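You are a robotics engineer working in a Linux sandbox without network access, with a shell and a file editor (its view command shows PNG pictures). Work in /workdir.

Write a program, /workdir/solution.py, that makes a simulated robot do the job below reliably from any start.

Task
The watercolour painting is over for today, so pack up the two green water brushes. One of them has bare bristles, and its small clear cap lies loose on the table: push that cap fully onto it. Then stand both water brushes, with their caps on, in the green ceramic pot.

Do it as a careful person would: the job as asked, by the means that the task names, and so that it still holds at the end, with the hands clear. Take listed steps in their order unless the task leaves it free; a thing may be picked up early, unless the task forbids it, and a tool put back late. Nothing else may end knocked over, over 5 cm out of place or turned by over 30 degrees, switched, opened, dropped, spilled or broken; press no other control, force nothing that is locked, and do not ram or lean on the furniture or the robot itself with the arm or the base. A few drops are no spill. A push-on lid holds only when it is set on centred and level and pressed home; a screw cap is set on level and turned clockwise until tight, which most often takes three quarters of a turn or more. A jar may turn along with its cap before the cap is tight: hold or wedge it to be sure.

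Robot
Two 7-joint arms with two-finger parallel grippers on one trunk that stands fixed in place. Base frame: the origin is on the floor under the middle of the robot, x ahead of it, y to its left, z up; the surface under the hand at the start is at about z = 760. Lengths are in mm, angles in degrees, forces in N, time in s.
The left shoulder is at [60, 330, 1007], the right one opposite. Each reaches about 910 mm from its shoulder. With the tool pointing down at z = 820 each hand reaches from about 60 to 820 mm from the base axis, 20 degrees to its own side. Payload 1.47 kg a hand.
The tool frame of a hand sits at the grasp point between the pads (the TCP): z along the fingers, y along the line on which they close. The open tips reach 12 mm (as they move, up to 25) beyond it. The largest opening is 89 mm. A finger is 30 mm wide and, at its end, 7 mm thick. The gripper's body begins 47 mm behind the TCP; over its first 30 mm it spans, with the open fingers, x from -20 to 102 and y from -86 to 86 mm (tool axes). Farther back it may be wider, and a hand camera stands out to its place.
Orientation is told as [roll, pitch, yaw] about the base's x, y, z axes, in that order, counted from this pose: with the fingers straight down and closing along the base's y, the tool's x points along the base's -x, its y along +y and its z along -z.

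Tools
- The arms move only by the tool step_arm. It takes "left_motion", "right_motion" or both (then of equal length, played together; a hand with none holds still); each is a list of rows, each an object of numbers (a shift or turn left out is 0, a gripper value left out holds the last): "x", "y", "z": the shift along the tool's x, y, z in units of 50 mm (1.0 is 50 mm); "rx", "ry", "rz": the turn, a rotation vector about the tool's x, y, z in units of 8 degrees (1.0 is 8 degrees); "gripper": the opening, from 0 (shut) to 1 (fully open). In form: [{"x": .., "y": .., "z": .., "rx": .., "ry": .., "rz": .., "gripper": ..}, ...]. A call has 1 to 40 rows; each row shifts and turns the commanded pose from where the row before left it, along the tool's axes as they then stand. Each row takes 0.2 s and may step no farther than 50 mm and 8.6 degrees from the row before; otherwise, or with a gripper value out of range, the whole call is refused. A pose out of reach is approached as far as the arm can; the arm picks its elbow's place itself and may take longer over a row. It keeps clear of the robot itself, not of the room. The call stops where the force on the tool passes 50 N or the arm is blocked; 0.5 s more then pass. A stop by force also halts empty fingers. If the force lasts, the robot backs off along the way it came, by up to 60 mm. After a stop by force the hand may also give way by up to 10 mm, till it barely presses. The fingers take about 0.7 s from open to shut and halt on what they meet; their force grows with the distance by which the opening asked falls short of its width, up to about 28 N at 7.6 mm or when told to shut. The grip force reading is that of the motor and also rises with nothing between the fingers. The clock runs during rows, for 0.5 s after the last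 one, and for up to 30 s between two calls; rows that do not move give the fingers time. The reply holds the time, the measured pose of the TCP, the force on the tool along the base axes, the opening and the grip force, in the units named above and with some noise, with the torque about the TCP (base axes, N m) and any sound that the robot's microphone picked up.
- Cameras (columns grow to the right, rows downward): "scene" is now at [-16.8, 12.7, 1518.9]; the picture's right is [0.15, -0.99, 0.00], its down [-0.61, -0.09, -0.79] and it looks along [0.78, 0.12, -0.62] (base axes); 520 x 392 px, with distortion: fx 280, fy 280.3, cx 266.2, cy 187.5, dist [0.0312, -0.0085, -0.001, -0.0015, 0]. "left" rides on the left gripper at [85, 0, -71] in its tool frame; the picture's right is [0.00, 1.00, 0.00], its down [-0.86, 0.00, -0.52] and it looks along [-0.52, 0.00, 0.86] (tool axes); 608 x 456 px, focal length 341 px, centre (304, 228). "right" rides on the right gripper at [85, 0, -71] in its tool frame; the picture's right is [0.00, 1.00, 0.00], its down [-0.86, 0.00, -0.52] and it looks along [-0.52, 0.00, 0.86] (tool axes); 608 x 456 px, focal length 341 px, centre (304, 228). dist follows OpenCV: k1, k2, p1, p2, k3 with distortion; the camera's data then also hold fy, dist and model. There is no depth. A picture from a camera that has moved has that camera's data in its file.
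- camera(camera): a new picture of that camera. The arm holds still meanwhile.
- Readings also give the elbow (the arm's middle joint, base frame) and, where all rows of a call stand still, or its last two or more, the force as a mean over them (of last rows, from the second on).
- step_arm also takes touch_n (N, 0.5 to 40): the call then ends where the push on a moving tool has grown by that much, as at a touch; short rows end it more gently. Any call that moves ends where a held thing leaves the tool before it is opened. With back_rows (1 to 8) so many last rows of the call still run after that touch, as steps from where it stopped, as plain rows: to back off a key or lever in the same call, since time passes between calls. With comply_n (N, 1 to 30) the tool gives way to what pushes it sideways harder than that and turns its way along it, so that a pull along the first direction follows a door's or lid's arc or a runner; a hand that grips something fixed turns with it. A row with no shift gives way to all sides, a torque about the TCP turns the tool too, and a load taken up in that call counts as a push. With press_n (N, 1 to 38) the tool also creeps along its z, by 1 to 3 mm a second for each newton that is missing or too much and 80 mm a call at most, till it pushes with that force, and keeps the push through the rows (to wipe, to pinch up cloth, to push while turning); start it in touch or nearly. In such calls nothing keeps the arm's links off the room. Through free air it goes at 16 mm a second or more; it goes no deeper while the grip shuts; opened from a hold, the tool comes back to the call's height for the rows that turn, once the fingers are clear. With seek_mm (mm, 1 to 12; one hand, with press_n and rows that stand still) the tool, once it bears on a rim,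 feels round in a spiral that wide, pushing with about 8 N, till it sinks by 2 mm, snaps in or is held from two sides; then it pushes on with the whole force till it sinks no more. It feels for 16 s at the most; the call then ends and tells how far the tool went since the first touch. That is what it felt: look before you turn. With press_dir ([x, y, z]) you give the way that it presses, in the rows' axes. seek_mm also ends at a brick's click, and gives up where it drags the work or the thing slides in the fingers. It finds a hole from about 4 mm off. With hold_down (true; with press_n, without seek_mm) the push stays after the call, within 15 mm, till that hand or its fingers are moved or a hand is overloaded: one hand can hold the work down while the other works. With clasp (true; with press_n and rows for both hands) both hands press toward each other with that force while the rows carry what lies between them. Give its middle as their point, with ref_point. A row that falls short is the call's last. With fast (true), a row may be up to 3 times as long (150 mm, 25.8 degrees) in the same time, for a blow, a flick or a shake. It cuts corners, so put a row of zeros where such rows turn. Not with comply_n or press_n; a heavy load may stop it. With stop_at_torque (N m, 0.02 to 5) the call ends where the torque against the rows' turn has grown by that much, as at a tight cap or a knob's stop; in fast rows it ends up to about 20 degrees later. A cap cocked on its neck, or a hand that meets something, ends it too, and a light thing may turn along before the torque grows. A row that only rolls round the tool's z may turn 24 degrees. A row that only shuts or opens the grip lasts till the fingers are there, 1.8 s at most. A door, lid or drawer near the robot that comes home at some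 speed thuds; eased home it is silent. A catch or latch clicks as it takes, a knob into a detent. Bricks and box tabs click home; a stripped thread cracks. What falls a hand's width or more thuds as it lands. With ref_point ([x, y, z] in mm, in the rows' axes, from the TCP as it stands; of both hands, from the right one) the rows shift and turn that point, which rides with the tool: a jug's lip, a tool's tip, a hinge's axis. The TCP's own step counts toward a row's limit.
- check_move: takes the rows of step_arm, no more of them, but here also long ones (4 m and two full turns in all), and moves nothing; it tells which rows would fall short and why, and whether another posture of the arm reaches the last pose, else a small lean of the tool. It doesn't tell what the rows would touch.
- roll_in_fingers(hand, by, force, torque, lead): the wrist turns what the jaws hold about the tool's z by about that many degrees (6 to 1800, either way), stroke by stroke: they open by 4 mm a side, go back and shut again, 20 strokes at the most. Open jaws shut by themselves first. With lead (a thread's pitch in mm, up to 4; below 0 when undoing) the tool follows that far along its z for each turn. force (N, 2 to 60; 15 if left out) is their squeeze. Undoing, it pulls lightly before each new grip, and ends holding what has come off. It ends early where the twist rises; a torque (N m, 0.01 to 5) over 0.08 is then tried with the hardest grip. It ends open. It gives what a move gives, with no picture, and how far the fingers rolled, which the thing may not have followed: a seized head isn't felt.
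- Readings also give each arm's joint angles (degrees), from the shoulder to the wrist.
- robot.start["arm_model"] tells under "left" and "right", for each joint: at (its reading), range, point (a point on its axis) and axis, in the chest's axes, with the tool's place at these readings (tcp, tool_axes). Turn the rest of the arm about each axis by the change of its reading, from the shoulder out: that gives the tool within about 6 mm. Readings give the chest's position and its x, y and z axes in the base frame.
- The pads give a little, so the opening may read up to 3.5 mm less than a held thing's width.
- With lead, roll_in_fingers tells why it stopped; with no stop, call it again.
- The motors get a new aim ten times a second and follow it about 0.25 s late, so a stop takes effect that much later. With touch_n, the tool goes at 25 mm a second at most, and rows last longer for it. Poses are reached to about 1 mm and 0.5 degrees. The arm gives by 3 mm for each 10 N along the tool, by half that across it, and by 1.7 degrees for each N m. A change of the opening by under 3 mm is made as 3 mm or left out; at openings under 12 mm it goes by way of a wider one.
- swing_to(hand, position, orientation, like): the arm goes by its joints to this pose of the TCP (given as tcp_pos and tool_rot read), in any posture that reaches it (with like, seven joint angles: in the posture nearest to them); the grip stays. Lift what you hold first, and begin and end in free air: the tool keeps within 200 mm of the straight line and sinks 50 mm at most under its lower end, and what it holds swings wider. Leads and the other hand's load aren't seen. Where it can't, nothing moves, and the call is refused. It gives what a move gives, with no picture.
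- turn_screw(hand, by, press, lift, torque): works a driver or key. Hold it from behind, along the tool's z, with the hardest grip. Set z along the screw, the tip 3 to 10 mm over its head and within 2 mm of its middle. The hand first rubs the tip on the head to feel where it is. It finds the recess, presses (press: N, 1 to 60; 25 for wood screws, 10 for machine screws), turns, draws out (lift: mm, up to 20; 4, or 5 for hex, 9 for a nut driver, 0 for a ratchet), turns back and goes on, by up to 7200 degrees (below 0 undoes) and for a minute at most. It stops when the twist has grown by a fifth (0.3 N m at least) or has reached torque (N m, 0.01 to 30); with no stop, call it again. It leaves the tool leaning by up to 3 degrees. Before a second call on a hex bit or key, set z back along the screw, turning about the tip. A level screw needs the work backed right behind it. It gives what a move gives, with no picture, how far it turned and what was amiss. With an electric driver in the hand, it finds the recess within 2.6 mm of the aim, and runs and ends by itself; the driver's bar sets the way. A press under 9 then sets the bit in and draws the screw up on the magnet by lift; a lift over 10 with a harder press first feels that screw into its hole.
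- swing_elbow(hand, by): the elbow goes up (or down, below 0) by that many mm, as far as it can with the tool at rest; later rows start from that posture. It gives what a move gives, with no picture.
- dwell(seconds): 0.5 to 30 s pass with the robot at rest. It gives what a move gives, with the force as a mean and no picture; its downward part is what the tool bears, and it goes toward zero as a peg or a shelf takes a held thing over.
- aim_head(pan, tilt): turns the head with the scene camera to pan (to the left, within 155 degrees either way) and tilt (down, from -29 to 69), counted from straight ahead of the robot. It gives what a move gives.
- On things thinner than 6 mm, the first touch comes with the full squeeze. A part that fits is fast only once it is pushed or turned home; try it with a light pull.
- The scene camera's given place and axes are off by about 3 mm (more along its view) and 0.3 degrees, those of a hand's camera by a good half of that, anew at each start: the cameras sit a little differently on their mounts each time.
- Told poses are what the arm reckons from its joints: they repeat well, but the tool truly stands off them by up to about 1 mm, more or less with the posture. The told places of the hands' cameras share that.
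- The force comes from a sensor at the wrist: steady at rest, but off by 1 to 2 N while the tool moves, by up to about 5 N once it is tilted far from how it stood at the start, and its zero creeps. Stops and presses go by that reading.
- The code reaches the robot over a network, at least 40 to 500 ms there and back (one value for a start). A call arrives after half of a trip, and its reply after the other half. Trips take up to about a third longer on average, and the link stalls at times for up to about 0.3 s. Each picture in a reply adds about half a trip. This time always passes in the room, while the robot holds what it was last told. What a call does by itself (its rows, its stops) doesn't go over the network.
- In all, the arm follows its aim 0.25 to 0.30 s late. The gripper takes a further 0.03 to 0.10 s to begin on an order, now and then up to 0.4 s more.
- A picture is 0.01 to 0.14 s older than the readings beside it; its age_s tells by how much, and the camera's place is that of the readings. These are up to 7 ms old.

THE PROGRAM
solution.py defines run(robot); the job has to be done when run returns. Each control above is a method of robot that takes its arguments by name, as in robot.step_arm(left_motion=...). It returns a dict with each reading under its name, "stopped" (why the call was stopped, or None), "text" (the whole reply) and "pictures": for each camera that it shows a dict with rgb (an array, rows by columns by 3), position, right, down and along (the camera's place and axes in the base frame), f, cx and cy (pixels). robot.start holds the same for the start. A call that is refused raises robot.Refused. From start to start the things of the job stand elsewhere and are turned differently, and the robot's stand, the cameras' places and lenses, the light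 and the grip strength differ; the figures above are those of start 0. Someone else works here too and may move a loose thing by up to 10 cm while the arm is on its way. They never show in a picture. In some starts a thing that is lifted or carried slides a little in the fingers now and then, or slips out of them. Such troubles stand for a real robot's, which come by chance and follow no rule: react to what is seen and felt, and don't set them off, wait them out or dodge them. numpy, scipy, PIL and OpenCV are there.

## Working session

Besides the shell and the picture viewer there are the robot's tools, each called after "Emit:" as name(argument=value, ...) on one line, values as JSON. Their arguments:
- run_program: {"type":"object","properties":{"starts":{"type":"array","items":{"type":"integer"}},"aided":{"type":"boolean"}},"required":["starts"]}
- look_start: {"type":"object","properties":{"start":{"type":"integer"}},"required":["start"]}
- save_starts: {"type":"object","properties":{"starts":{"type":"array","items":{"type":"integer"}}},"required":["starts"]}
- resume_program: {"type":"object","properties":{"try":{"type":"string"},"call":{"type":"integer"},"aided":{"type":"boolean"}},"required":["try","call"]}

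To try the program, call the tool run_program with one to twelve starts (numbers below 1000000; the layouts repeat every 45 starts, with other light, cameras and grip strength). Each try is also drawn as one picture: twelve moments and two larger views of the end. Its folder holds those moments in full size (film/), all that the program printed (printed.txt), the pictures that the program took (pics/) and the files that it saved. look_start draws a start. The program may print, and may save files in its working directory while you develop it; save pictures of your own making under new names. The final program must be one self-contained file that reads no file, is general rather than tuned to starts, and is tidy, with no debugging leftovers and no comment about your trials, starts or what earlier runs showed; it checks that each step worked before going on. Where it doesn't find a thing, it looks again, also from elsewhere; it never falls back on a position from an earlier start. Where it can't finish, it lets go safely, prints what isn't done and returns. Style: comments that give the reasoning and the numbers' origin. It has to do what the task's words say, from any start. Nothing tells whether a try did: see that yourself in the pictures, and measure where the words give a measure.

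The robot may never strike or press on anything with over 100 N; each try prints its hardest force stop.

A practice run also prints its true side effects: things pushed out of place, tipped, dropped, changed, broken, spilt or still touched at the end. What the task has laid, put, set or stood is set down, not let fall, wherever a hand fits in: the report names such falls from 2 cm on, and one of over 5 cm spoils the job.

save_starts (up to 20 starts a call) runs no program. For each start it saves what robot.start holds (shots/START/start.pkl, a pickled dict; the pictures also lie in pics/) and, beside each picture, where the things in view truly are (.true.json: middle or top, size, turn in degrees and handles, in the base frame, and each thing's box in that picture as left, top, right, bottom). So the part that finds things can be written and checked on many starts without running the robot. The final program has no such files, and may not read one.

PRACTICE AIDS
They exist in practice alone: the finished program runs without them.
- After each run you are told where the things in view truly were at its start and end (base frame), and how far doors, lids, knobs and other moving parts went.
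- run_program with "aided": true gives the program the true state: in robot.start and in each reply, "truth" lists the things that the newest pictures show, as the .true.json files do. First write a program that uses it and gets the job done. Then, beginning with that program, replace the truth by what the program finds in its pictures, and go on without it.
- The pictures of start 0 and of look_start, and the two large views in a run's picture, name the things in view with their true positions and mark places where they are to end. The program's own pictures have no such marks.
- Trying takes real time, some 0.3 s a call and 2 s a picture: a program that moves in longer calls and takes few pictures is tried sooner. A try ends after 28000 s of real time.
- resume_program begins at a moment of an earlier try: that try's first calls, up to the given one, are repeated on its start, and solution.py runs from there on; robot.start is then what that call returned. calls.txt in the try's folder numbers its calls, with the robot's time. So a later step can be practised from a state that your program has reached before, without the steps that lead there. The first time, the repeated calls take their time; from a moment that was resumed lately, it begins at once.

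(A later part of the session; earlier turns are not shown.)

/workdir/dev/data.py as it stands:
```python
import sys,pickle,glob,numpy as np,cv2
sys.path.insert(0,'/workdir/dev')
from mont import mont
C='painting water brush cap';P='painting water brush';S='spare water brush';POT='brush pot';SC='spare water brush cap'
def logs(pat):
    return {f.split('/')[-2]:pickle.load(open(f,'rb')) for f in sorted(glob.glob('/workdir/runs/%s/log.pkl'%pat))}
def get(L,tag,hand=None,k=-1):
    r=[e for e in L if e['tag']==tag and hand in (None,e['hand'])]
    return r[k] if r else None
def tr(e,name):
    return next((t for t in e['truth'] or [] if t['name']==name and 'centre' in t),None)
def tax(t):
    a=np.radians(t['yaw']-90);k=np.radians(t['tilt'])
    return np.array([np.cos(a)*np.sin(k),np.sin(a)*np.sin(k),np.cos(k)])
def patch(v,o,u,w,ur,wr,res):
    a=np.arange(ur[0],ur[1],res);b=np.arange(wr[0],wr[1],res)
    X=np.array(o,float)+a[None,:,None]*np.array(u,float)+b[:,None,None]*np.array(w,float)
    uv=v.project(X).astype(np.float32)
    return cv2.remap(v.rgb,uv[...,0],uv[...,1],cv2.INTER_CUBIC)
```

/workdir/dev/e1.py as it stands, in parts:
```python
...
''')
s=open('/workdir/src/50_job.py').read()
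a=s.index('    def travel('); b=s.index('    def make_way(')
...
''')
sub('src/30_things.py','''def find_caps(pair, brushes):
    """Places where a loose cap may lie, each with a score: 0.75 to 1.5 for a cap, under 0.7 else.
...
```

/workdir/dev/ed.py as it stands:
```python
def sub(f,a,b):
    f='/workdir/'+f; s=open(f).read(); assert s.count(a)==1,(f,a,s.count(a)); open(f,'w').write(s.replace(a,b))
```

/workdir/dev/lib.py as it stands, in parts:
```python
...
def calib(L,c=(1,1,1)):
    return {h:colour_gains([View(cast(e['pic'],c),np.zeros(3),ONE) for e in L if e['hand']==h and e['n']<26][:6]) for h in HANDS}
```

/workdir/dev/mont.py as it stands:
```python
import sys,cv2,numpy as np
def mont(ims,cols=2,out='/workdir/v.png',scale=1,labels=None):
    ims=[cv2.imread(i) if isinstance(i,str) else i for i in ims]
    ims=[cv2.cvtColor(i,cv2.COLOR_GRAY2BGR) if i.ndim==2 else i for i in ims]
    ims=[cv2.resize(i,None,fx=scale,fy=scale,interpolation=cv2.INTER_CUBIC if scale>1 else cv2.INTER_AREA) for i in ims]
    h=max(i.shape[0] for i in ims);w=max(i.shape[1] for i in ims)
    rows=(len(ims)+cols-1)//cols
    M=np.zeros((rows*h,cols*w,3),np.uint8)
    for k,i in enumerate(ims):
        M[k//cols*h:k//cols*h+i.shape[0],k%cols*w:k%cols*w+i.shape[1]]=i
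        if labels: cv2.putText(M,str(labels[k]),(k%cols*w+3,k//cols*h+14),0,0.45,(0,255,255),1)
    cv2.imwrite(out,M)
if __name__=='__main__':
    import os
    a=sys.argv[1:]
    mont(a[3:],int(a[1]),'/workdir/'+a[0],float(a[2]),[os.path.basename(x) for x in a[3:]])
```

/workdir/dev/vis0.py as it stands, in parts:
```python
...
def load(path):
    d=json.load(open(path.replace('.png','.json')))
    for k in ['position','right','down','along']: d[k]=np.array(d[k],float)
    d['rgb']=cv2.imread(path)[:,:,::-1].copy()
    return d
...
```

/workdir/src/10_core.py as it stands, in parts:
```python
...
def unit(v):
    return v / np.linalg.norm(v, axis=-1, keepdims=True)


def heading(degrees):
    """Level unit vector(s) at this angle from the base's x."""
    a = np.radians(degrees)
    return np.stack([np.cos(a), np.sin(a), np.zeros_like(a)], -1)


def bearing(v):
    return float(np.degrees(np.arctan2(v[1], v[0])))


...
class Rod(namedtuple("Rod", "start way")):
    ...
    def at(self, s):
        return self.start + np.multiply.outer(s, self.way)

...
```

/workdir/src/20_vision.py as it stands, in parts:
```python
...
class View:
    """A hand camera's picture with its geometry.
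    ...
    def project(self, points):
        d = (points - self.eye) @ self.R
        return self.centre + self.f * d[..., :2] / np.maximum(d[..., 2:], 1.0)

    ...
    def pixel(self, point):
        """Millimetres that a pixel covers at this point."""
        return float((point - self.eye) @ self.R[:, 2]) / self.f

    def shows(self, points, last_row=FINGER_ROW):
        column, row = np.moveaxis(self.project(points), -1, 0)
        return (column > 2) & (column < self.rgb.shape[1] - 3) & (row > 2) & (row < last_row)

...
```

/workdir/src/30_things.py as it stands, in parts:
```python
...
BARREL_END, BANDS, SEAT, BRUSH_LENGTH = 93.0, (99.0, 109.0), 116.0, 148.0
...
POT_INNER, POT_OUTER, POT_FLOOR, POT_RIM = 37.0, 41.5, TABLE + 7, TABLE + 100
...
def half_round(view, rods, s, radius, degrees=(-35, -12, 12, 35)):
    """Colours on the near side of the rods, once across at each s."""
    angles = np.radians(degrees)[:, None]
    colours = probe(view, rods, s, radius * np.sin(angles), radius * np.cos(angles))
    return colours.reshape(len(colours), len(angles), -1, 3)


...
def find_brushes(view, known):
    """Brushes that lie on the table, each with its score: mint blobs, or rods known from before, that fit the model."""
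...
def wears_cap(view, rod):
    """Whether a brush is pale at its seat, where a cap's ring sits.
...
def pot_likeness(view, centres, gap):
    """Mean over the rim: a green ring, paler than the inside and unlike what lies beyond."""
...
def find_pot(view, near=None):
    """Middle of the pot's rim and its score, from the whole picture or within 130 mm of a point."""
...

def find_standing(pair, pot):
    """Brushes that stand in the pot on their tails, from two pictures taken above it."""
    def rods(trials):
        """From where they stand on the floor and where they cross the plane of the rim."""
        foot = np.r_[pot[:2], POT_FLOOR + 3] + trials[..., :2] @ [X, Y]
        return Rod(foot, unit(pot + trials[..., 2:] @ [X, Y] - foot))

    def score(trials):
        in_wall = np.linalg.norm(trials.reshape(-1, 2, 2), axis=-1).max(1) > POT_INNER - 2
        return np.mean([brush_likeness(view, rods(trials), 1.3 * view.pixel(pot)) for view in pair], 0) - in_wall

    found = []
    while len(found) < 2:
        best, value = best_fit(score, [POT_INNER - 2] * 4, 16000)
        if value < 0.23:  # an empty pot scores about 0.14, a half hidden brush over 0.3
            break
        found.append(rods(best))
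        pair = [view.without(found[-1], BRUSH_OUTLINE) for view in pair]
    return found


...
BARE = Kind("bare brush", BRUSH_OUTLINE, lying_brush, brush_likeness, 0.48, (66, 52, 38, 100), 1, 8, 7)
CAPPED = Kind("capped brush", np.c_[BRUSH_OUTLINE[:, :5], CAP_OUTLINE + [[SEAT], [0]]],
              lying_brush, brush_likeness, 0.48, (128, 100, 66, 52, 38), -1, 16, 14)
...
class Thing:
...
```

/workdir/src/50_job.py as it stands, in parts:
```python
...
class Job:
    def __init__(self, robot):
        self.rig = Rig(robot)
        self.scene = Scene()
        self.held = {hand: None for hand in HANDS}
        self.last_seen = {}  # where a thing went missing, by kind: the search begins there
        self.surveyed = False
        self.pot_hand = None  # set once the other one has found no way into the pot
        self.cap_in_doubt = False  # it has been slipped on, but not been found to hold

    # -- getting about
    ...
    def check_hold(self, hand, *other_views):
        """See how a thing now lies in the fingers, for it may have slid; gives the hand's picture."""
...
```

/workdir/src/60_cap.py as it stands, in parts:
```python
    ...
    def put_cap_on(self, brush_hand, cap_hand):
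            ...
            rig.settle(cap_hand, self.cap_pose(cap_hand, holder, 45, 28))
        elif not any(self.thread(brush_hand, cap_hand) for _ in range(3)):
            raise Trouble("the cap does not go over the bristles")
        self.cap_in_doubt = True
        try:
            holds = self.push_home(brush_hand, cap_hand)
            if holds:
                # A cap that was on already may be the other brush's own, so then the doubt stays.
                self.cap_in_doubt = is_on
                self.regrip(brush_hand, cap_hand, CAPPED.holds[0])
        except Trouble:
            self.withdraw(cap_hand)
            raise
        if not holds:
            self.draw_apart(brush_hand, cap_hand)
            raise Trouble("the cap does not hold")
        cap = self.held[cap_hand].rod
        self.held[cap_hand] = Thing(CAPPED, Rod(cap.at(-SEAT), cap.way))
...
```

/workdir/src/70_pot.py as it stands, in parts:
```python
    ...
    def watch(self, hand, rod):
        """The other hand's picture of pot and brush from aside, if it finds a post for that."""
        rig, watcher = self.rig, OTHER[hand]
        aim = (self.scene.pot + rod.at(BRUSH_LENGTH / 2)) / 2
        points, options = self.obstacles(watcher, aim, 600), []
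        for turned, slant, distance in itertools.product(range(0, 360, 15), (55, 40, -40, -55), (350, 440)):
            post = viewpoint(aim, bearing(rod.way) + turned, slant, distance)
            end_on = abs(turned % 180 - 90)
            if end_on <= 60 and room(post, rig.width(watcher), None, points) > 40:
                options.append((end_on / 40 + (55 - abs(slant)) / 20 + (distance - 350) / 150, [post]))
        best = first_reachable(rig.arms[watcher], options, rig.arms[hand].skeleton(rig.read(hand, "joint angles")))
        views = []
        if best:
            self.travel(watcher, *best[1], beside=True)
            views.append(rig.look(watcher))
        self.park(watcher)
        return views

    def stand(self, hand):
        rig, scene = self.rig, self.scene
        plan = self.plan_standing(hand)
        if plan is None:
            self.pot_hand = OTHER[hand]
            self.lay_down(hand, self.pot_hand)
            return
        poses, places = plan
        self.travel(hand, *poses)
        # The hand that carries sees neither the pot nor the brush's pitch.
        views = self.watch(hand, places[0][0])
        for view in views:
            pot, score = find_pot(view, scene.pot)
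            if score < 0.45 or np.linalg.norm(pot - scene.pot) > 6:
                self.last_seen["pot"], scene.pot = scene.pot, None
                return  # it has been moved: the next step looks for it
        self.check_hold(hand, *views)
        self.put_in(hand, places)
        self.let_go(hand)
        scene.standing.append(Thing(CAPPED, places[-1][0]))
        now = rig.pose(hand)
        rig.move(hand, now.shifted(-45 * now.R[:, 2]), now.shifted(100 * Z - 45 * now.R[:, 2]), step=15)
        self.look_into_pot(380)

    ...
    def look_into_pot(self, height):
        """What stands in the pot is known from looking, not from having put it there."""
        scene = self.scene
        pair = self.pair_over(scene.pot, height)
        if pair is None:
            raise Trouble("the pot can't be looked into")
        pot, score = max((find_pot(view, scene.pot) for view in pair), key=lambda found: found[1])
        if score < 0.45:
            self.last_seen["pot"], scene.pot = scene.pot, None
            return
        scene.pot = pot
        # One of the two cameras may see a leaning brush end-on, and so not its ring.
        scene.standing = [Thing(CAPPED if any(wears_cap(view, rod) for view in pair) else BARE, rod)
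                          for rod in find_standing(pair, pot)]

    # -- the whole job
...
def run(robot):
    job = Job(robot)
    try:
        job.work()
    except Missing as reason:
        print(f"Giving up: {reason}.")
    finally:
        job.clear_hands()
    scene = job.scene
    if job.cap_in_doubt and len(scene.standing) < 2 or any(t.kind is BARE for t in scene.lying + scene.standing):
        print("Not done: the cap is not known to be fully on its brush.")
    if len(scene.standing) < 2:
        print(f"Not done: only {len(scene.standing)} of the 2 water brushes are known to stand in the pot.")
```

```bash
cd /workdir; python3 dev/sum.py '033*' | cut -c1-2500; grep -n "way \|plan_standing\|TROUBLE" runs/033_start203/trace.txt | head -60 | cut -c1-220
```

```text
033_start203 caps(1.32) caps(0.57,0.49,0.49) g0.0 g5.2! scap.67 scap.69 e0.6 h.56 e-1.2 LAY caps(1.28,0.54,0.38,0.49) g0.0 g0.0 sbare.87 sbare.85 e-0.3 h.9 scap.79 scap.75 e0.5 h.93 meet897. h.83 h.88 gap3.4 h.52 SNAP P22.6 h.65 P-3.4 h.58 h.71 e0.6 POT1 g1.4 scapp.63 scapp.65 e-0.0 h.73 POT1 POT1 POT1 POT1 POT1 POT1 POT1 POT1 POT1 POT1 POT1 POT1 POT1 POT1 POT1 POT1 POT1 POT1 POT1 POT1 POT1 POT1 POT1 POT1 POT1 POT1 e-3.6 LAY
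033_start210 caps(1.2) caps(0.39,0.36,0.37) g0.0 g4.7! scap.7 scap.61 e0.5 h.41 e-0.1 LAY caps(1.1,0.34,0.34) g0.0 g0.0 sbare.8 sbare.76 e0.3 h.86 scap.75 scap.73 e0.3 h.84 meet897. h.69 h.85 gap1.4 h.56 SNAP P17.5 h.64 P-3.1 h.61 h.63 e1.7 POT1 g1.0 scapp.62 scapp.64 e0.5 h.7 h.67 e0.7 POT2
033_start36 caps(1.36,0.3,0.4) caps(0.45,0.35,0.43,0.46) g0.0 g4.8! scap.81 scap.75 e0.3 h.44 e-0.5 LAY caps(1.37,0.62,0.46,0.42) g0.0 g0.0 sbare.82 sbare.8 e0.1 h.91 scap.73 scap.66 e0.5 h.95 meet897. h.87 h.85 gap0.3 h.57 SNAP P23.6 h.7 P-3.1 h.6 h.69 e0.6 POT1 g1.3 scapp.63 scapp.64 e-0.3 h.71 h.65 e1.1 POT2
14:[47 112] way left [764. 124. 833.] [764. 124. 833.] [732.  92. 831.] [700.  60. 829.] [700.  60. 829.] cpu 0.1
26:[71 160] way right [ 652. -238.  831.] [ 652. -238.  831.] [ 652. -258.  831.] [ 652. -278.  831.] [ 652. -278.  831.] cpu 0.0
32:[83 181] way left [692.  60. 833.] [692.  60. 833.] [692. 140. 876.] [692. 220. 918.] [692. 220. 883.] cpu 0.2
33:[85 192] way right [ 651. -277.  830.] [ 651. -277.  830.] [ 590. -198.  863.] [ 529. -118.  897.] [ 529. -118.  897.] cpu 0.0
34:[86 195] way left [692. 219. 883.] [692. 219. 883.] [631. 116. 899.] [570.  13. 916.] [570.  13. 881.] cpu 0.1
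53:[147 282] plan_standing left n9 foot [ -2.  -6. -93.] way [-0.05 -0.2   0.98] z[-0.25 -0.94 -0.21] wait [ 355. -103.  827.] cpu 5.5
55:[148 293] way left [500. -61. 879.] [500. -61. 879.] [428. -82. 888.] [ 355. -103.  897.] [ 355. -103.  827.] cpu 0.1
67:[175 362] plan_standing left n9 foot [ 20.   3. -93.] way [-0.   -0.21  0.98] z[-0.5  -0.84 -0.23] wait [ 439. -110.  825.] cpu 4.2
68:[175 362] way left [654. 131. 834.] [654. 131. 834.] [547.  10. 865.] [ 439. -110.  895.] [ 439. -110.  825.] cpu 0.3
71:[180 390] way left [ 438. -110.  825.] [ 412.  -79. 1035.] [425. 186. 930.] [438. 450. 825.] [438. 450. 825.] cpu 0.5
74:[191 415] plan_standing left n9 foot [ 20.  -2. -93.] way [-0.05 -0.2   0.98] z[-0.7  -0.68 -0.23] wait [ 384. -111.  825.] cpu 6.4
76:[192 430] way left [438. 450. 825.] [438. 450. 930.] [411. 170. 965.] [ 384. -111. 1000.] [ 384. -111.  825.] cpu 1.8
79:[197 456] way left [ 385. -111.  825.] [ 385. -111. 1000.] [425. 129. 965.] [465. 369. 930.] [465. 369. 825.] cpu 0.6
80:[201 468] way left [464. 370. 825.] [464. 370. 825.] [464. 410. 825.] [464. 450. 825.] [464. 450. 825.] cpu 0.0
83:[208 481] plan_standing left n9 foot [ 20.  -2. -93.] way [-0.05 -0.2   0.98] z[-0.7  -0.68 -0.23] wait [ 384. -110.  825.] cpu 7.9
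85:[210 498] way left [465. 449. 825.] [465. 449. 930.] [425. 169. 965.] [ 384. -110. 1000.] [ 384. -110.  825.] cpu 1.8
88:[215 523] way left [ 384. -110.  827.] [ 384. -110. 1002.] [424. 130. 967.] [464. 370. 932.] [464. 370. 827.] cpu 0.7
89:[218 534] way left [465. 370. 828.] [465. 370. 828.] [465. 410. 828.] [465. 450. 828.] [465. 450. 828.] cpu 0.0
92:[225 547] plan_standing left n9 foot [ 20.  -2. -93.] way [-0.05 -0.2   0.98] z[-0.7  -0.68 -0.23] wait [ 385. -110.  825.] cpu 6.0
94:[227 562] way left [465. 449. 828.] [465. 449. 933.] [425. 170. 967.] [ 385. -110. 1000.] [ 385. -110.  825.] cpu 1.6
97:[231 586] way left [ 384. -109.  825.] [ 384. -109. 1000.] [424. 131. 965.] [464. 371. 930.] [464. 371. 825.] cpu 0.6
98:[234 597] way left [463. 371. 825.] [463. 371. 825.] [463. 411. 825.] [463. 451. 825.] [463. 451. 825.] cpu 0.0
101:[241 609] plan_standing left n9 foot [ 20.  -2. -93.] way [-0.05 -0.2   0.98] z[-0.7  -0.68 -0.23] wait [ 386. -110.  825.] cpu 6.5
103:[242 623] way left [464. 452. 824.] [464. 452. 859.] [425. 171. 947.] [ 386. -110. 1035.] [ 386. -110.  825.] cpu 1.9
106:[247 649] way left [ 387. -110.  827.] [ 387. -110. 1002.] [427. 130. 967.] [467. 370. 932.] [467. 370. 827.] cpu 0.6
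107:[250 659] way left [466. 370. 828.] [466. 370. 828.] [466. 410. 828.] [466. 450. 828.] [466. 450. 828.] cpu 0.0
110:[257 672] plan_standing left n9 foot [ 20.  -2. -93.] way [-0.05 -0.2   0.98] z[-0.7  -0.68 -0.23] wait [ 385. -111.  825.] cpu 7.5
112:[259 689] way left [467. 450. 828.] [467. 450. 933.] [426. 169. 967.] [ 385. -111. 1000.] [ 385. -111.  825.] cpu 1.6
115:[264 714] way left [ 384. -110.  825.] [ 384. -110. 1000.] [424. 130. 965.] [464. 370. 930.] [464. 370. 825.] cpu 0.6
116:[267 725] way left [464. 370. 825.] [464. 370. 825.] [464. 410. 825.] [464. 450. 825.] [464. 450. 825.] cpu 0.0
119:[274 738] plan_standing left n9 foot [ 20.  -2. -93.] way [-0.05 -0.2   0.98] z[-0.7  -0.68 -0.23] wait [ 386. -110.  825.] cpu 6.6
121:[275 752] way left [464. 450. 825.] [464. 450. 860.] [425. 170. 948.] [ 386. -110. 1035.] [ 386. -110.  825.] cpu 1.6
124:[280 778] way left [ 385. -110.  826.] [ 385. -110. 1001.] [425. 130. 966.] [465. 370. 931.] [465. 370. 826.] cpu 0.7
125:[283 789] way left [464. 371. 825.] [464. 371. 825.] [464. 411. 825.] [464. 451. 825.] [464. 451. 825.] cpu 0.0
128:[290 802] plan_standing left n9 foot [ 20.  -2. -93.] way [-0.05 -0.2   0.98] z[-0.7  -0.68 -0.23] wait [ 385. -110.  825.] cpu 7.5
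130:[291 816] way left [464. 451. 825.] [464. 451. 860.] [425. 170. 948.] [ 385. -110. 1035.] [ 385. -110.  825.] cpu 1.7
133:[295 840] way left [ 385. -111.  825.] [ 385. -111. 1000.] [425. 129. 965.] [465. 369. 930.] [465. 369. 825.] cpu 0.5
134:[298 851] way left [466. 370. 828.] [466. 370. 828.] [466. 410. 828.] [466. 450. 828.] [466. 450. 828.] cpu 0.0
137:[305 864] plan_standing left n9 foot [ 20.  -2. -93.] way [-0.05 -0.2   0.98] z[-0.7  -0.68 -0.23] wait [ 386. -110.  825.] cpu 7.3
139:[307 881] way left [466. 449. 828.] [466. 449. 933.] [426. 170. 967.] [ 386. -110. 1000.] [ 386. -110.  825.] cpu 1.7
142:[312 906] way left [ 386. -109.  824.] [ 386. -109.  999.] [426. 131. 964.] [466. 371. 929.] [466. 371. 824.] cpu 0.6
143:[316 918] way left [466. 371. 825.] [466. 371. 825.] [466. 411. 825.] [466. 451. 825.] [466. 451. 825.] cpu 0.0
146:[323 931] plan_standing left n9 foot [ 20.  -2. -93.] way [-0.05 -0.2   0.98] z[-0.7  -0.68 -0.23] wait [ 386. -110.  825.] cpu 6.7
148:[324 946] way left [466. 451. 825.] [466. 451. 930.] [426. 171. 965.] [ 386. -110. 1000.] [ 386. -110.  825.] cpu 1.8
151:[329 972] way left [ 386. -110.  825.] [ 386. -110. 1000.] [426. 130. 965.] [466. 370. 930.] [466. 370. 825.] cpu 0.7
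152:[332 983] way left [467. 370. 824.] [467. 370. 824.] [467. 410. 824.] [467. 450. 824.] [467. 450. 824.] cpu 0.0
155:[339 995] plan_standing left n9 foot [ 20.  -2. -93.] way [-0.05 -0.2   0.98] z[-0.7  -0.68 -0.23] wait [ 385. -110.  825.] cpu 6.8
157:[340 1010] way left [467. 451. 824.] [467. 451. 860.] [426. 170. 947.] [ 385. -110. 1035.] [ 385. -110.  825.] cpu 1.8
160:[345 1036] way left [ 385. -110.  824.] [ 385. -110. 1000.] [425. 130. 964.] [465. 370. 930.] [465. 370. 824.] cpu 0.6
161:[349 1048] way left [465. 369. 824.] [465. 369. 824.] [465. 409. 824.] [465. 449. 824.] [465. 449. 824.] cpu 0.0
164:[356 1061] plan_standing left n9 foot [ 20.  -2. -93.] way [-0.05 -0.2   0.98] z[-0.7  -0.68 -0.23] wait [ 385. -110.  825.] cpu 6.5
166:[357 1075] way left [465. 450. 825.] [465. 450. 860.] [425. 170. 948.] [ 385. -110. 1035.] [ 385. -110.  825.] cpu 1.7
169:[363 1102] way left [ 386. -110.  825.] [ 386. -110. 1000.] [426. 130. 965.] [466. 370. 930.] [466. 370. 825.] cpu 0.6
170:[367 1114] way left [466. 370. 826.] [466. 370. 826.] [466. 410. 826.] [466. 450. 826.] [466. 450. 826.] cpu 0.0
173:[374 1128] plan_standing left n9 foot [ 20.  -2. -93.] way [-0.05 -0.2   0.98] z[-0.7  -0.68 -0.23] wait [ 386. -110.  825.] cpu 6.6
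175:[375 1142] way left [465. 450. 826.] [465. 450. 861.] [425. 170. 948.] [ 386. -110. 1035.] [ 386. -110.  825.] cpu 1.9
178:[380 1168] way left [ 386. -110.  826.] [ 386. -110. 1001.] [426. 130. 966.] [466. 370. 931.] [466. 370. 826.] cpu 0.6
179:[384 1180] way left [467. 370. 827.] [467. 370. 827.] [467. 410. 827.] [467. 450. 827.] [467. 450. 827.] cpu 0.0
182:[391 1192] plan_standing left n9 foot [ 20.  -2. -93.] way [-0.05 -0.2   0.98] z[-0.7  -0.68 -0.23] wait [ 384. -110.  825.] cpu 8.1
184:[392 1208] way left [467. 450. 826.] [467. 450. 861.] [426. 170. 948.] [ 384. -110. 1035.] [ 384. -110.  825.] cpu 1.8
```

View /workdir/runs/033_start203/film.png

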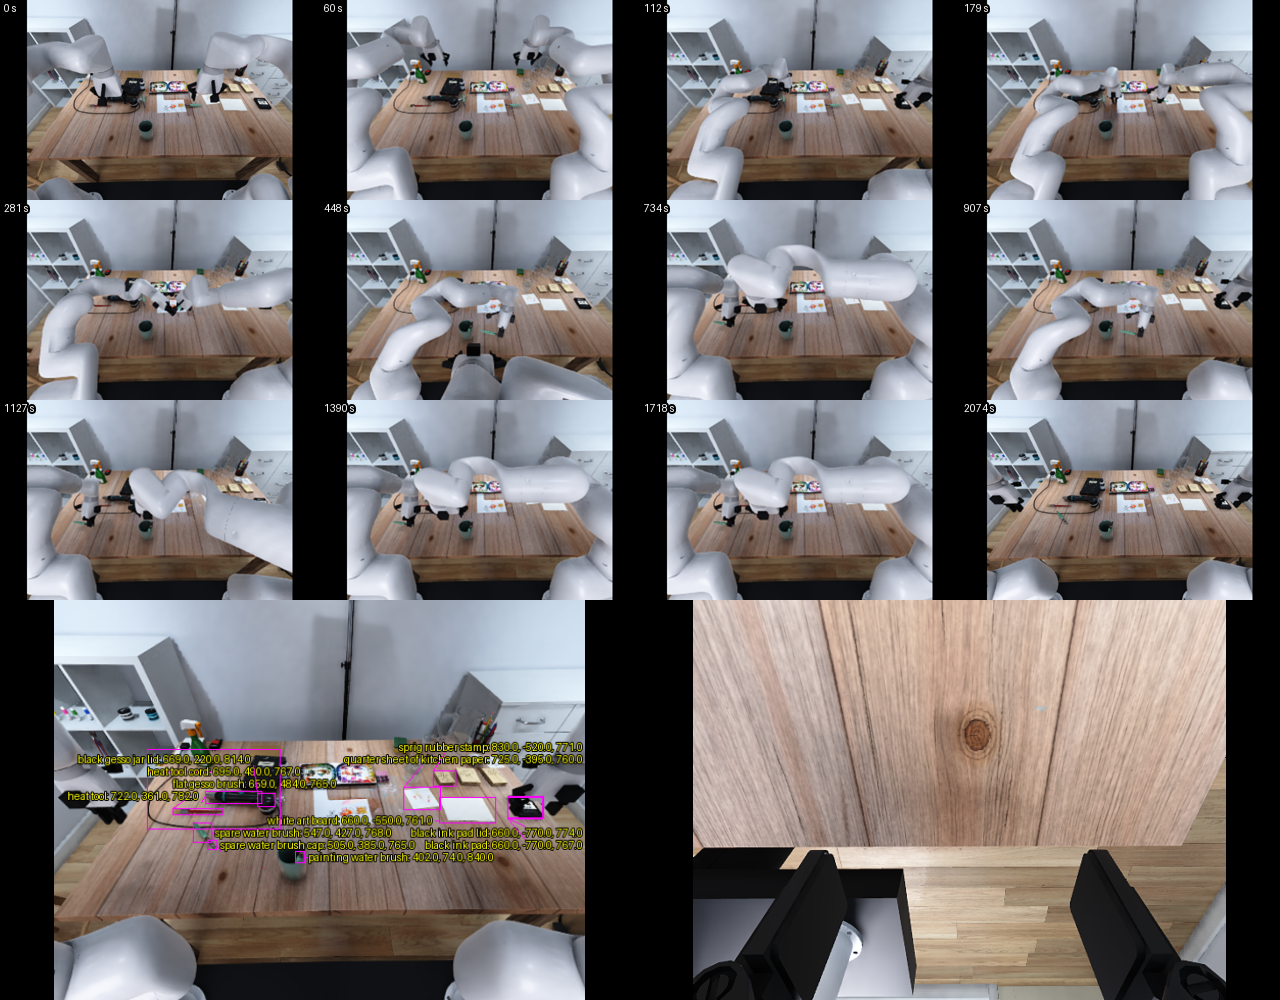

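```bash
cd /workdir; sed -n 65,82p runs/033_start203/trace.txt | cut -c1-200; cat dev/show.py dev/lib.py; cd dev; python3 - <<'E'
from lib import *
L=list(logs('033_start203').values())[0]
for e in L:
    if e['tag']=='watch' and e['n']<260:
        v=View(e['pic'],e['mounts'][e['hand']],e['gains'][e['hand']])
        p,s=find_pot(v,e['pot']); print(e['n'],e['pot'],p,s,v.eye, pot_likeness(v,e['pot'][None],v.pixel(e['pot'])))
E
```

```text
[171 358] feel_down left early -0.0
[175 362] check_hold left capped brush c[53.1 -0.1 20.6] w[-1.    0.   -0.05] 13.3 true[51.6  0.2 21. ][-1.    0.   -0.06] [0.73, 0.61]
[175 362] plan_standing left n9 foot [ 20.   3. -93.] way [-0.   -0.21  0.98] z[-0.5  -0.84 -0.23] wait [ 439. -110.  825.] cpu 4.2
[175 362] way left [654. 131. 834.] [654. 131. 834.] [547.  10. 865.] [ 439. -110.  895.] [ 439. -110.  825.] cpu 0.3
[180 390] park right 
[180 390] watch left [  61.   20. 1086.]
[180 390] way left [ 438. -110.  825.] [ 412.  -79. 1035.] [425. 186. 930.] [438. 450. 825.] [438. 450. 825.] cpu 0.5
[187 408] inspect 420 0.82 [410.  97. 860.] []
[191 415] look_into_pot 380 [409.97  97.34 860.  ] ['capped brush [407.4  91.  770. ] [-0.07 -0.23  0.97]']
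[191 415] plan_standing left n9 foot [ 20.  -2. -93.] way [-0.05 -0.2   0.98] z[-0.7  -0.68 -0.23] wait [ 384. -111.  825.] cpu 6.4
[192 430] park right 
[192 430] way left [438. 450. 825.] [438. 450. 930.] [411. 170. 965.] [ 384. -111. 1000.] [ 384. -111.  825.] cpu 1.8
[197 456] park right 
[197 456] watch left [  42.   22. 1087.] cpu 3.3
[197 456] way left [ 385. -111.  825.] [ 385. -111. 1000.] [425. 129. 965.] [465. 369. 930.] [465. 369. 825.] cpu 0.6
[201 468] way left [464. 370. 825.] [464. 370. 825.] [464. 410. 825.] [464. 450. 825.] [464. 450. 825.] cpu 0.0
[204 473] inspect 420 0.82 [410.  97. 860.] []
[208 481] look_into_pot 380 [410.07  97.54 860.  ] ['capped brush [406.6  90.5 770. ] [-0.06 -0.23  0.97]']
from lib import *
run=sys.argv[1]; L=logs(run); L=list(L.values())[0]; ns=[int(x) for x in sys.argv[3:]]
E=[e for e in L if e['n'] in ns]
mont([e['pic']['rgb'][...,::-1].copy() for e in E],min(3,len(E)),scale=float(sys.argv[2]),labels=[f"{e['n']} {e['tag']} {e['hand']}" for e in E])
import glob as _g
for _f in sorted(_g.glob('/workdir/src/[0-4]*.py')): exec(compile(open(_f).read(),_f,'exec'))
from data import *
import time
np.set_printoptions(suppress=True,precision=2,linewidth=170)
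def mounts(L):
    return {h:mount_error([View(e['pic'],np.zeros(3)) for e in L if e['hand']==h and e['tag'].startswith(('survey','look'))]) for h in HANDS}
ONE=np.ones(3)
def cast(pic,c):
    p=dict(pic); p['rgb']=np.clip(np.asarray(pic['rgb'])*np.array(c)+0.5,0,255).astype(np.uint8); return p
def calib(L,c=(1,1,1)):
    return {h:colour_gains([View(cast(e['pic'],c),np.zeros(3),ONE) for e in L if e['hand']==h and e['n']<26][:6]) for h in HANDS}
151 [408.85  97.77 860.  ] [411.28  96.48 860.  ] 0.7516180276870728 [ 635.29 -119.81 1035.62] [0.52]
178 [409.85  97.13 860.  ] [402.95  96.1  860.  ] 0.561115026473999 [  60.79   20.46 1086.41] [-0.07]
195 [409.97  97.34 860.  ] [402.19  96.96 860.  ] 0.5615712404251099 [  42.1    22.25 1087.02] [-0.11]
214 [410.07  97.54 860.  ] [402.99  97.77 860.  ] 0.5739953517913818 [  41.29   20.96 1086.41] [-0.09]
230 [411.23  98.37 860.  ] [401.99  96.63 860.  ] 0.5760221481323242 [  41.6    21.46 1084.72] [-0.26]
246 [411.37  98.21 860.  ] [402.75  97.25 860.  ] 0.58665931224823 [  42.6    21.85 1086.02] [-0.17]
```

```bash
cd /workdir/dev; python3 - <<'E'
from lib import *
ims=[]
for run in ('033_start203','033_start210','033_start36'):
  L=list(logs(run).values())[0]
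  for e in L:
    if e['tag']=='watch' and (e['n']<200 or run!='033_start203'):
        v=View(e['pic'],e['mounts'][e['hand']],e['gains'][e['hand']])
        p,s=find_pot(v,e['pot']); tr=[t for t in e['truth'] if t['name']==POT and 'centre' in t]
        print(run,e['n'],e['pot'],p,round(s,2),v.eye,tr and tr[0]['centre'],tr and tr[0].get('size'))
        im=e['pic']['rgb'][...,::-1].copy(); c=v.project(p).round().astype(int); k=6
        im=cv2.resize(im,None,fx=k,fy=k,interpolation=cv2.INTER_CUBIC)
        for cen,col in((p,(0,0,255)),(e['pot'],(0,255,255))):
            for r in (POT_INNER,POT_OUTER):
                for q in v.project(cen+r*heading(np.arange(0,360,10.))): cv2.circle(im,((q+0.5)*k-0.5).round().astype(int).tolist(),1,col,-1)
        ims.append(cv2.getRectSubPix(im,(600,480),((c[0])*k*1.0,(c[1]+8)*k*1.0)))
mont(ims,3,scale=0.75)
E
```

```text
033_start203 151 [408.85  97.77 860.  ] [411.28  96.48 860.  ] 0.75 [ 635.29 -119.81 1035.62] [409.0, 98.0, 810.0] [84.0, 82.0, 100.0]
033_start203 178 [409.85  97.13 860.  ] [402.95  96.1  860.  ] 0.56 [  60.79   20.46 1086.41] [409.0, 98.0, 810.0] [84.0, 82.0, 100.0]
033_start203 195 [409.97  97.34 860.  ] [402.19  96.96 860.  ] 0.56 [  42.1    22.25 1087.02] [409.0, 98.0, 810.0] [84.0, 82.0, 100.0]
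033_start210 150 [514.89  -3.73 860.  ] [515.14  -4.72 860.  ] 0.8 [ 662.54 -260.28 1033.41] [516.0, -5.0, 810.0] [84.0, 82.0, 100.0]
033_start210 181 [516.94  -3.18 860.  ] [514.98  -4.8  860.  ] 0.61 [ 630.04 -321.92 1035.72] [516.0, -5.0, 810.0] [84.0, 82.0, 100.0]
033_start36 149 [407.45 -62.53 860.  ] [409.5  -64.02 860.  ] 0.77 [ 638.33 -282.51 1035.15] [407.0, -63.0, 810.0] [84.0, 82.0, 100.0]
033_start36 178 [408.29 -63.1  860.  ] [407.1  -63.49 860.  ] 0.68 [ 543.87 -306.35 1112.46] [407.0, -63.0, 810.0] [84.0, 82.0, 100.0]
```

View /workdir/v.png

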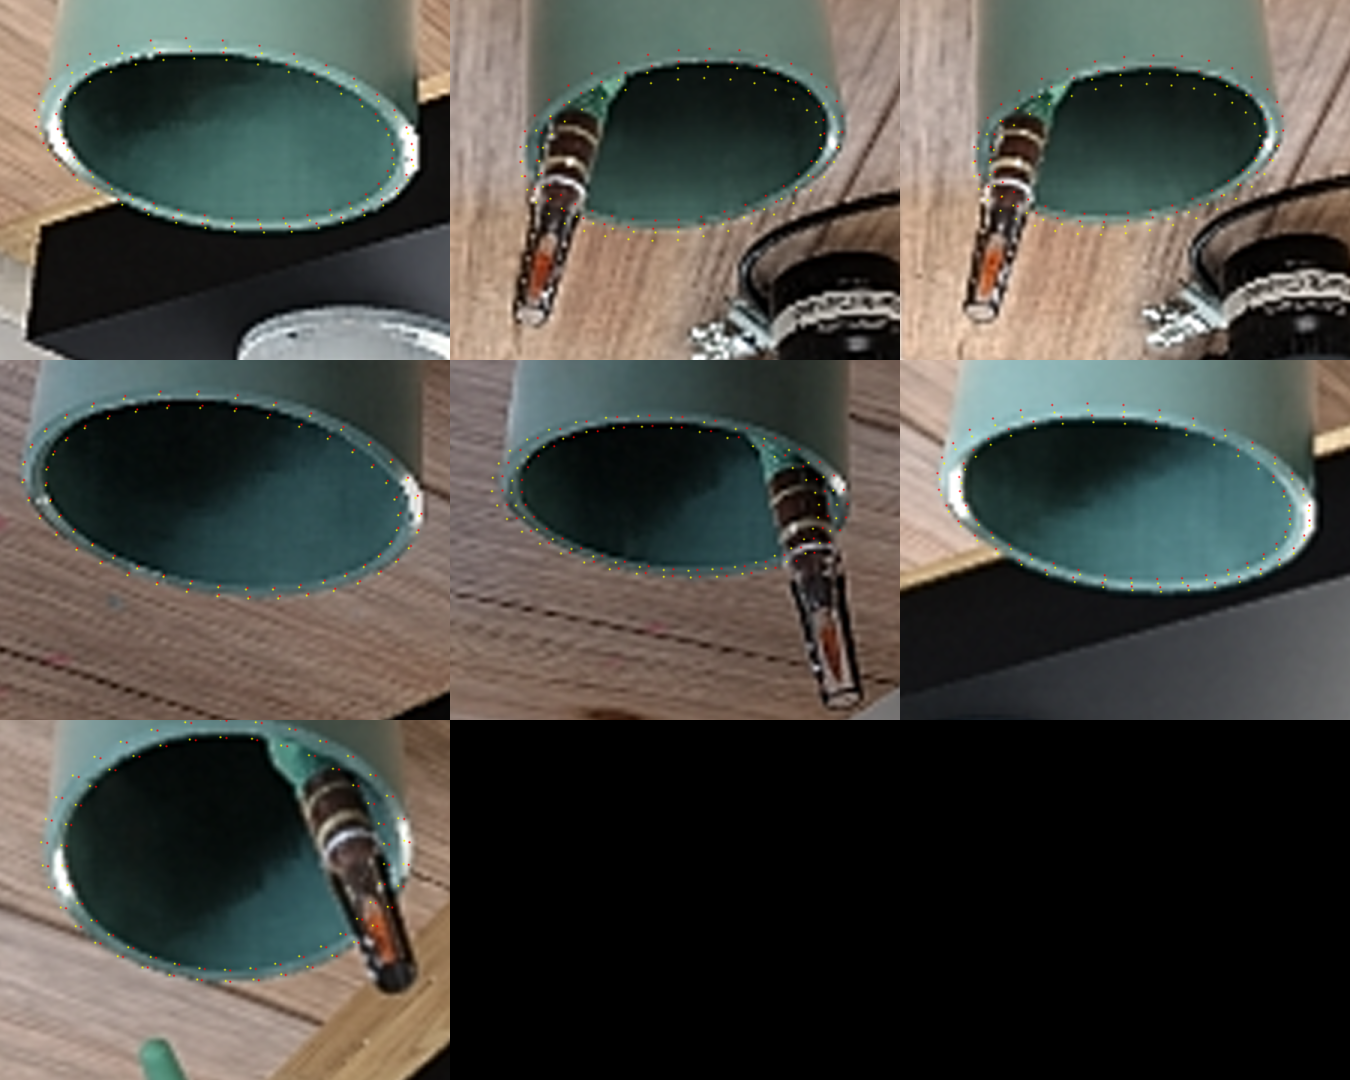

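```bash
cd /workdir/dev; cat data.py | head -40; ls ../runs | tail -50 | tr '\n' ' '; cat > t41.py <<'E'
from lib import *
def val(view, rod):
    s = np.arange(95, 118.6, 0.5)
    blue = half_round(view, rod, s, 6.3, (-25, -12, 0, 12, 25))[0, ..., 2].min(0)
    brown, beige = blue[s < 113].min(), blue[s < 112].max()
    return (blue[s > 114].max() - brown) / max(beige - brown, 10)
for pat in ('032*','033_start210','033_start36'):
  for name,L in logs(pat).items():
    E=[e for e in L if 'look_into_pot' in e['stack']]
    for a,b in zip(E[::2],E[1::2]):
        pair=[View(e['pic'],e['mounts'][e['hand']],e['gains'][e['hand']]) for e in (a,b)]
        pot,sc=max((find_pot(v,a['pot']) for v in pair),key=lambda f:f[1])
        for rod in find_standing(pair,pot):
            print(name,a['n'],[(round(np.degrees(np.arccos(unit(v.eye-rod.at(SEAT))@rod.way))),round(float(val(v,rod)),2)) for v in pair])
E
python3 t41.py
```

```text
import sys,pickle,glob,numpy as np,cv2
sys.path.insert(0,'/workdir/dev')
from mont import mont
C='painting water brush cap';P='painting water brush';S='spare water brush';POT='brush pot';SC='spare water brush cap'
def logs(pat):
    return {f.split('/')[-2]:pickle.load(open(f,'rb')) for f in sorted(glob.glob('/workdir/runs/%s/log.pkl'%pat))}
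def get(L,tag,hand=None,k=-1):
    r=[e for e in L if e['tag']==tag and hand in (None,e['hand'])]
    return r[k] if r else None
def tr(e,name):
    return next((t for t in e['truth'] or [] if t['name']==name and 'centre' in t),None)
def tax(t):
    a=np.radians(t['yaw']-90);k=np.radians(t['tilt'])
    return np.array([np.cos(a)*np.sin(k),np.sin(a)*np.sin(k),np.cos(k)])
def patch(v,o,u,w,ur,wr,res):
    a=np.arange(ur[0],ur[1],res);b=np.arange(wr[0],wr[1],res)
    X=np.array(o,float)+a[None,:,None]*np.array(u,float)+b[:,None,None]*np.array(w,float)
    uv=v.project(X).astype(np.float32)
    return cv2.remap(v.rgb,uv[...,0],uv[...,1],cv2.INTER_CUBIC)
016_start5 016_start6 017_start10 017_start16 017_start28 017_start6 018_start100 018_start101 018_start102 018_start103 018_start104 018_start105 018_start106 019_start200 019_start201 019_start202 020_start105 021_start203 021_start204 021_start205 021_start206 021_start207 021_start208 022_start208 023_start209 023_start210 023_start211 023_start212 023_start248 023_start253 024_start209 025_start209 026_start209 027_start209 027_start210 027_start212 028_start209 029_start209 029_start210 029_start212 030_start204 030_start209 030_start212 031_start209 032_start209 032_start211 032_start253 033_start203 033_start210 033_start36 032_start209 179 [(36, 0.72), (18, 0.57)]
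032_start209 198 [(38, 1.16), (16, 0.73)]
032_start209 234 [(49, 2.01), (32, 1.48)]
032_start209 234 [(31, 1.19), (14, 2.11)]
032_start211 182 [(35, 1.1), (16, 0.9)]
032_start211 209 [(52, 1.24), (33, 1.4)]
032_start211 209 [(29, 1.1), (11, 3.03)]
032_start253 256 [(32, 0.97), (14, 0.59)]
032_start253 284 [(42, 1.54), (23, 1.07)]
032_start253 284 [(31, 1.08), (13, 2.46)]
033_start210 162 [(30, 1.11), (16, 1.7)]
033_start210 191 [(37, 1.4), (47, 1.21)]
033_start210 191 [(23, 1.23), (26, 1.19)]
033_start36 161 [(35, 1.06), (17, 0.09)]
033_start36 188 [(37, 1.27), (50, 1.08)]
033_start36 188 [(12, 1.78), (31, 1.42)]
```

```bash
cd /workdir; cp -r src dev/src_033; cat dev/ed.py; python3 - <<'E'
import sys; sys.path.insert(0,'dev')
from ed import sub
sub('src/70_pot.py','''        """The other hand's picture of pot and brush from aside, if it finds a post for that."""''',
'''        """The other hand's pictures of pot and brush from aside: one, or none if it finds no post for that."""''')
sub('src/70_pot.py','''        for view in views:
            pot, score = find_pot(view, scene.pot)
            if score < 0.45 or np.linalg.norm(pot - scene.pot) > 6:
                self.last_seen["pot"], scene.pot = scene.pot, None
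                return  # it has been moved: the next step looks for it
        self.check_hold(hand, *views)
''','''        # A look from above tells the pot's place better, so this one may overrule it only once.
        self.pot_in_doubt = not self.pot_in_doubt and not all(shows_pot(view, scene.pot) for view in views)
        if self.pot_in_doubt:
            self.last_seen["pot"], scene.pot = scene.pot, None
            return  # the next step looks for it
        self.check_hold(hand, *views)
''')
sub('src/70_pot.py','''        # One of the two cameras may see a leaning brush end-on, and so not its ring.
        scene.standing = [Thing(CAPPED if any(wears_cap(view, rod) for view in pair) else BARE, rod)
                          for rod in find_standing(pair, pot)]
''','''        # A brush is brought here by its cap, so it wears that.
        scene.standing = [Thing(CAPPED, rod) for rod in find_standing(pair, pot)]
''')
sub('src/70_pot.py','''    if job.cap_in_doubt and len(scene.standing) < 2 or any(t.kind is BARE for t in scene.lying + scene.standing):
        print("Not done: the cap is not known to be fully on its brush.")
    if len(scene.standing) < 2:
''','''    if len(scene.standing) < 2:
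        if not job.cap_is_home:
            print("Not done: the cap is not known to be fully on its brush.")
''')
sub('src/30_things.py','''def find_standing(pair, pot):''','''def shows_pot(view, place):
    """Whether the pot is still there. Only an offset across the line of sight is told well by one picture."""
    pot, score = find_pot(view, place)
    return score > 0.45 and np.linalg.norm(np.cross(pot - place, unit(place - view.eye))) < 7


def find_standing(pair, pot):''')
sub('src/50_job.py','''        self.cap_in_doubt = False  # it has been slipped on, but not been found to hold
''','''        self.pot_in_doubt = False  # it seemed to have been moved when the brush came
        self.cap_in_doubt = False  # it has been slipped on, but not been found to hold
        self.cap_is_home = False
''')
sub('src/60_cap.py','''                self.cap_in_doubt = is_on
''','''                self.cap_in_doubt, self.cap_is_home = is_on, not is_on
''')
E
grep -n "cap_in_doubt\|cap_is_home" src/*.py
```

```text
def sub(f,a,b):
    f='/workdir/'+f; s=open(f).read(); assert s.count(a)==1,(f,a,s.count(a)); open(f,'w').write(s.replace(a,b))
src/50_job.py:55:        self.cap_in_doubt = False  # it has been slipped on, but not been found to hold
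src/50_job.py:56:        self.cap_is_home = False
src/60_cap.py:200:        self.cap_in_doubt = True
src/60_cap.py:205:                self.cap_in_doubt, self.cap_is_home = is_on, not is_on
src/70_pot.py:144:        elif self.cap_in_doubt:
src/70_pot.py:203:        if not job.cap_is_home:
```

```bash
cd /workdir/dev; cat > t42.py <<'E'
from lib import *
import os
def val(view, rod):
    s = np.arange(95, 118.6, 0.5)
    blue = half_round(view, rod, s, 6.3, (-25, -12, 0, 12, 25))[0, ..., 2].min(0)
    brown, beige = blue[s < 113].min(), blue[s < 112].max()
    return (blue[s > 114].max() - brown) / max(beige - brown, 10)
for d in sorted(_g.glob('/workdir/runs/0[1-3]*/log.pkl')):
    name=d.split('/')[-2]
    if name[:3] not in ('018','019','021','023','032','033'): continue
    L=pickle.load(open(d,'rb')); G=calib(L); o=[]
    for e in L[:90]:
        if e['tag']!='pair_over' or 'look_into_pot' in e['stack']: continue
        v=View(e['pic'],e['mounts'][e['hand']] if e['n']>26 else L[14]['mounts'][e['hand']],G[e['hand']])
        for rod,sc in find_brushes(v,[]):
            if v.shows(rod.at([0,125])).all():
                o.append(f"{'P' if abs(bearing(rod.way)-91)<20 or abs(bearing(rod.way)+89)<20 else 'S' if abs(abs(bearing(rod.way))-169)<4 else '?'}{'c' if v.eye[2]<1100 else 'h'}{val(v,rod):.2f}")
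    print(name,' '.join(o[:16]),flush=True)
E
timeout 560 python3 t42.py
```

```text
Traceback (most recent call last):
  File "/workdir/dev/t42.py", line 8, in <module>
    for d in sorted(_g.glob('/workdir/runs/0[1-3]*/log.pkl')):
                    ^^
NameError: name '_g' is not defined
```

```bash
cd /workdir/dev; sed -i 's/_g.glob/glob.glob/' t42.py; timeout 570 python3 t42.py
```

```text
018_start100 Sh1.30 Sh1.33 Ph0.11 Ph0.28 Pc0.07 Sc1.48 Pc0.24 Sc1.81 Sc1.38 Pc0.17
018_start101 Sh1.82 Sh1.67 Ph0.17 Ph0.20 Sh1.78 Ph0.41 Ph0.12 Sc1.65 Sc1.70 Pc0.04 Sc1.58 Pc0.07 Sc1.93 Pc0.02 Sc1.78 Pc0.05
018_start102 Sh1.38 Sh1.33 Ph0.27 Ph0.50 Ph0.36 Ph0.24 Sc1.92 Sc2.06 Pc0.22 Pc0.06 Pc0.12
018_start103 Sh1.55 Sh1.68 Ph0.48 Ph0.33 Ph0.17 Sh1.72 Ph0.41 Pc0.04 Sc1.71 Pc0.06
018_start104 Sh1.12 Sh1.96 Ph0.55 Ph0.37 Sc1.52 Sc1.82 Pc0.04 Pc0.08 Pc0.23 Pc0.13 Pc0.16
018_start105 Sh2.19 Sh1.63 Ph0.36 Ph0.56 Ph0.29 Ph0.41 Sc1.56 Sc1.79 Sc1.79 Sc1.52 Sc1.84 Sc1.95 Sc2.15 Sc1.86
018_start106 Sh1.07 Sh1.67 Ph0.30 Ph0.48 Ph0.25 Ph0.24 Sc1.86 Sc2.27
019_start200 Sh1.19 Sh1.55 Ph0.37 Ph0.54 Ph0.31 Ph0.23 Sc1.38 Sc1.35 Pc0.19 Pc0.31 Sh1.30 Sh1.55 Sc1.56 Sc1.87
019_start201 Sh1.21 Sh1.01 Ph0.34 Ph0.32 Ph0.21 Sh1.28 Ph0.72 Sc1.38 Sc1.45 Pc0.19 Pc0.25
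019_start202 Sh1.71 Sh1.13 Ph0.46 Ph0.50 Ph0.22 Ph0.24 Pc0.17 Pc0.24 Sc1.27 Sc1.67 Pc0.38 Pc0.50
021_start203 Sh1.30 Sh1.59 Ph0.28 Ph0.32 Sh2.02 Ph0.46 Ph0.26 Sc1.78 Sc1.72 Pc0.32 Pc0.37 Sc2.05 Sc1.78
021_start204 Sh1.23 Sh1.84 Ph0.45 Ph0.46 Sc1.43 Sc1.45 Pc0.52 Pc0.58 Sc1.54 Sc1.94 Ph0.21 Ph0.17 Pc0.21 Pc0.19 Pc0.03 Pc0.68
021_start205 Sh1.21 Sh1.80 Ph0.17 Ph0.27 Ph0.24 Sh1.27 Ph0.50 Sc1.96 Sc1.57 Pc0.07 Pc0.26
021_start206 Sh1.49 Sh1.44 Ph0.45 Ph0.42 Ph0.20 Ph0.49 Sc1.57 Sc1.41 Pc0.32 Pc0.31 Ph1.40 Ph1.39 Pc1.40 Pc1.39 Pc2.14 Pc1.88
021_start207 Sh0.98 Sh1.40 Ph0.63 Ph0.48 Ph0.21 Ph0.58 Sc1.50 Sc1.26 Pc0.26 Pc0.57
021_start208 Sh1.31 Sh1.46 Ph0.56 Ph0.49 Ph0.26 Ph0.17 Sc1.42 Sc1.39 Pc0.14 Pc0.17 ?c1.35 ?c1.66
023_start209 Sh1.99 Sh1.76 Ph0.50 Ph0.36 Ph0.18 Ph0.32 Sc1.63 Sc1.50 Pc0.15 Pc0.45 ?h0.12 ?h0.47 ?c0.15 ?c0.07 Sh1.62 Sh1.54
023_start210 Sh1.76 Sh1.49 Ph0.06 Ph0.27 Ph0.28 Ph0.19 Ph0.35 Sc1.53 Sc1.51 Pc0.12 Pc0.23
023_start211 Sh1.80 Sh1.02 Ph0.47 Ph0.26 Ph0.40 Ph0.29 Sc1.33 Sc1.32 Pc0.31 Pc0.16 Ph0.43 Ph0.29 Pc0.25 Pc0.29 ?c0.13 ?c0.16
023_start212 Sh1.37 Sh1.94 Ph0.38 Ph0.42 Sc1.42 Sc1.58 Pc0.15 Pc0.20 Sc1.44 Sc1.49 Ph0.51 Ph0.20 Pc0.18 Pc0.05 ?h1.15 ?h1.40
023_start248 Sh1.87 Sh1.77 Ph0.51 Ph0.16 Ph0.10 Sh1.29 Ph0.30 Sc1.36 Sc1.34 Pc0.24 Pc0.26
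023_start253 Sh1.49 Sh1.59 Ph0.49 Ph0.48 Ph0.14 Ph0.46 Sc1.40 Sc1.62 Pc0.44 Pc0.38 Ph0.27 Ph0.77 Pc0.39 Pc0.07 Pc0.48 Pc0.26
032_start209 Sh1.72 Sh1.62 Ph0.70 Ph0.45 Ph0.08 Ph0.30 Sc1.27 Sc1.39 Pc0.11 Pc0.28 Sc1.80 Sc1.95 Sh1.06 Sh1.24 Sc1.49 Sc1.31
032_start211 Sh1.44 Sh1.04 Ph0.53 Ph0.44 Ph0.22 Ph0.28 Sc1.33 Sc1.38 Pc0.33 Pc0.21 Sc1.70 Sc1.86 ?h1.34 ?h1.45 ?c1.38 ?c1.53
032_start253 Sh1.44 Sh1.57 Ph0.29 Ph0.55 Ph0.29 Ph0.13 Sc1.45 Sc1.67 Pc0.34 Pc0.45 Ph0.55 Ph0.49 Pc0.42 Pc0.58 Ph0.68 Ph0.36
033_start203 Sh1.15 Sh1.82 Ph0.24 Ph0.13 Sh1.77 Ph0.43 Ph0.08 Sc1.48 Sc1.45 Pc0.40 Pc0.19 Sc1.82 Sc2.03
033_start210 Sh1.15 Sh1.17 Ph0.24 Ph0.35 Ph0.30 Ph0.28 Sc1.52 Sc1.54 Pc0.21 Pc0.21
033_start36 Sh1.53 Sh1.23 Ph0.35 Ph0.42 Ph0.20 Ph0.29 Sc1.56 Sc1.41 Pc0.14 Pc0.43 Sc1.53 Sc1.62
```

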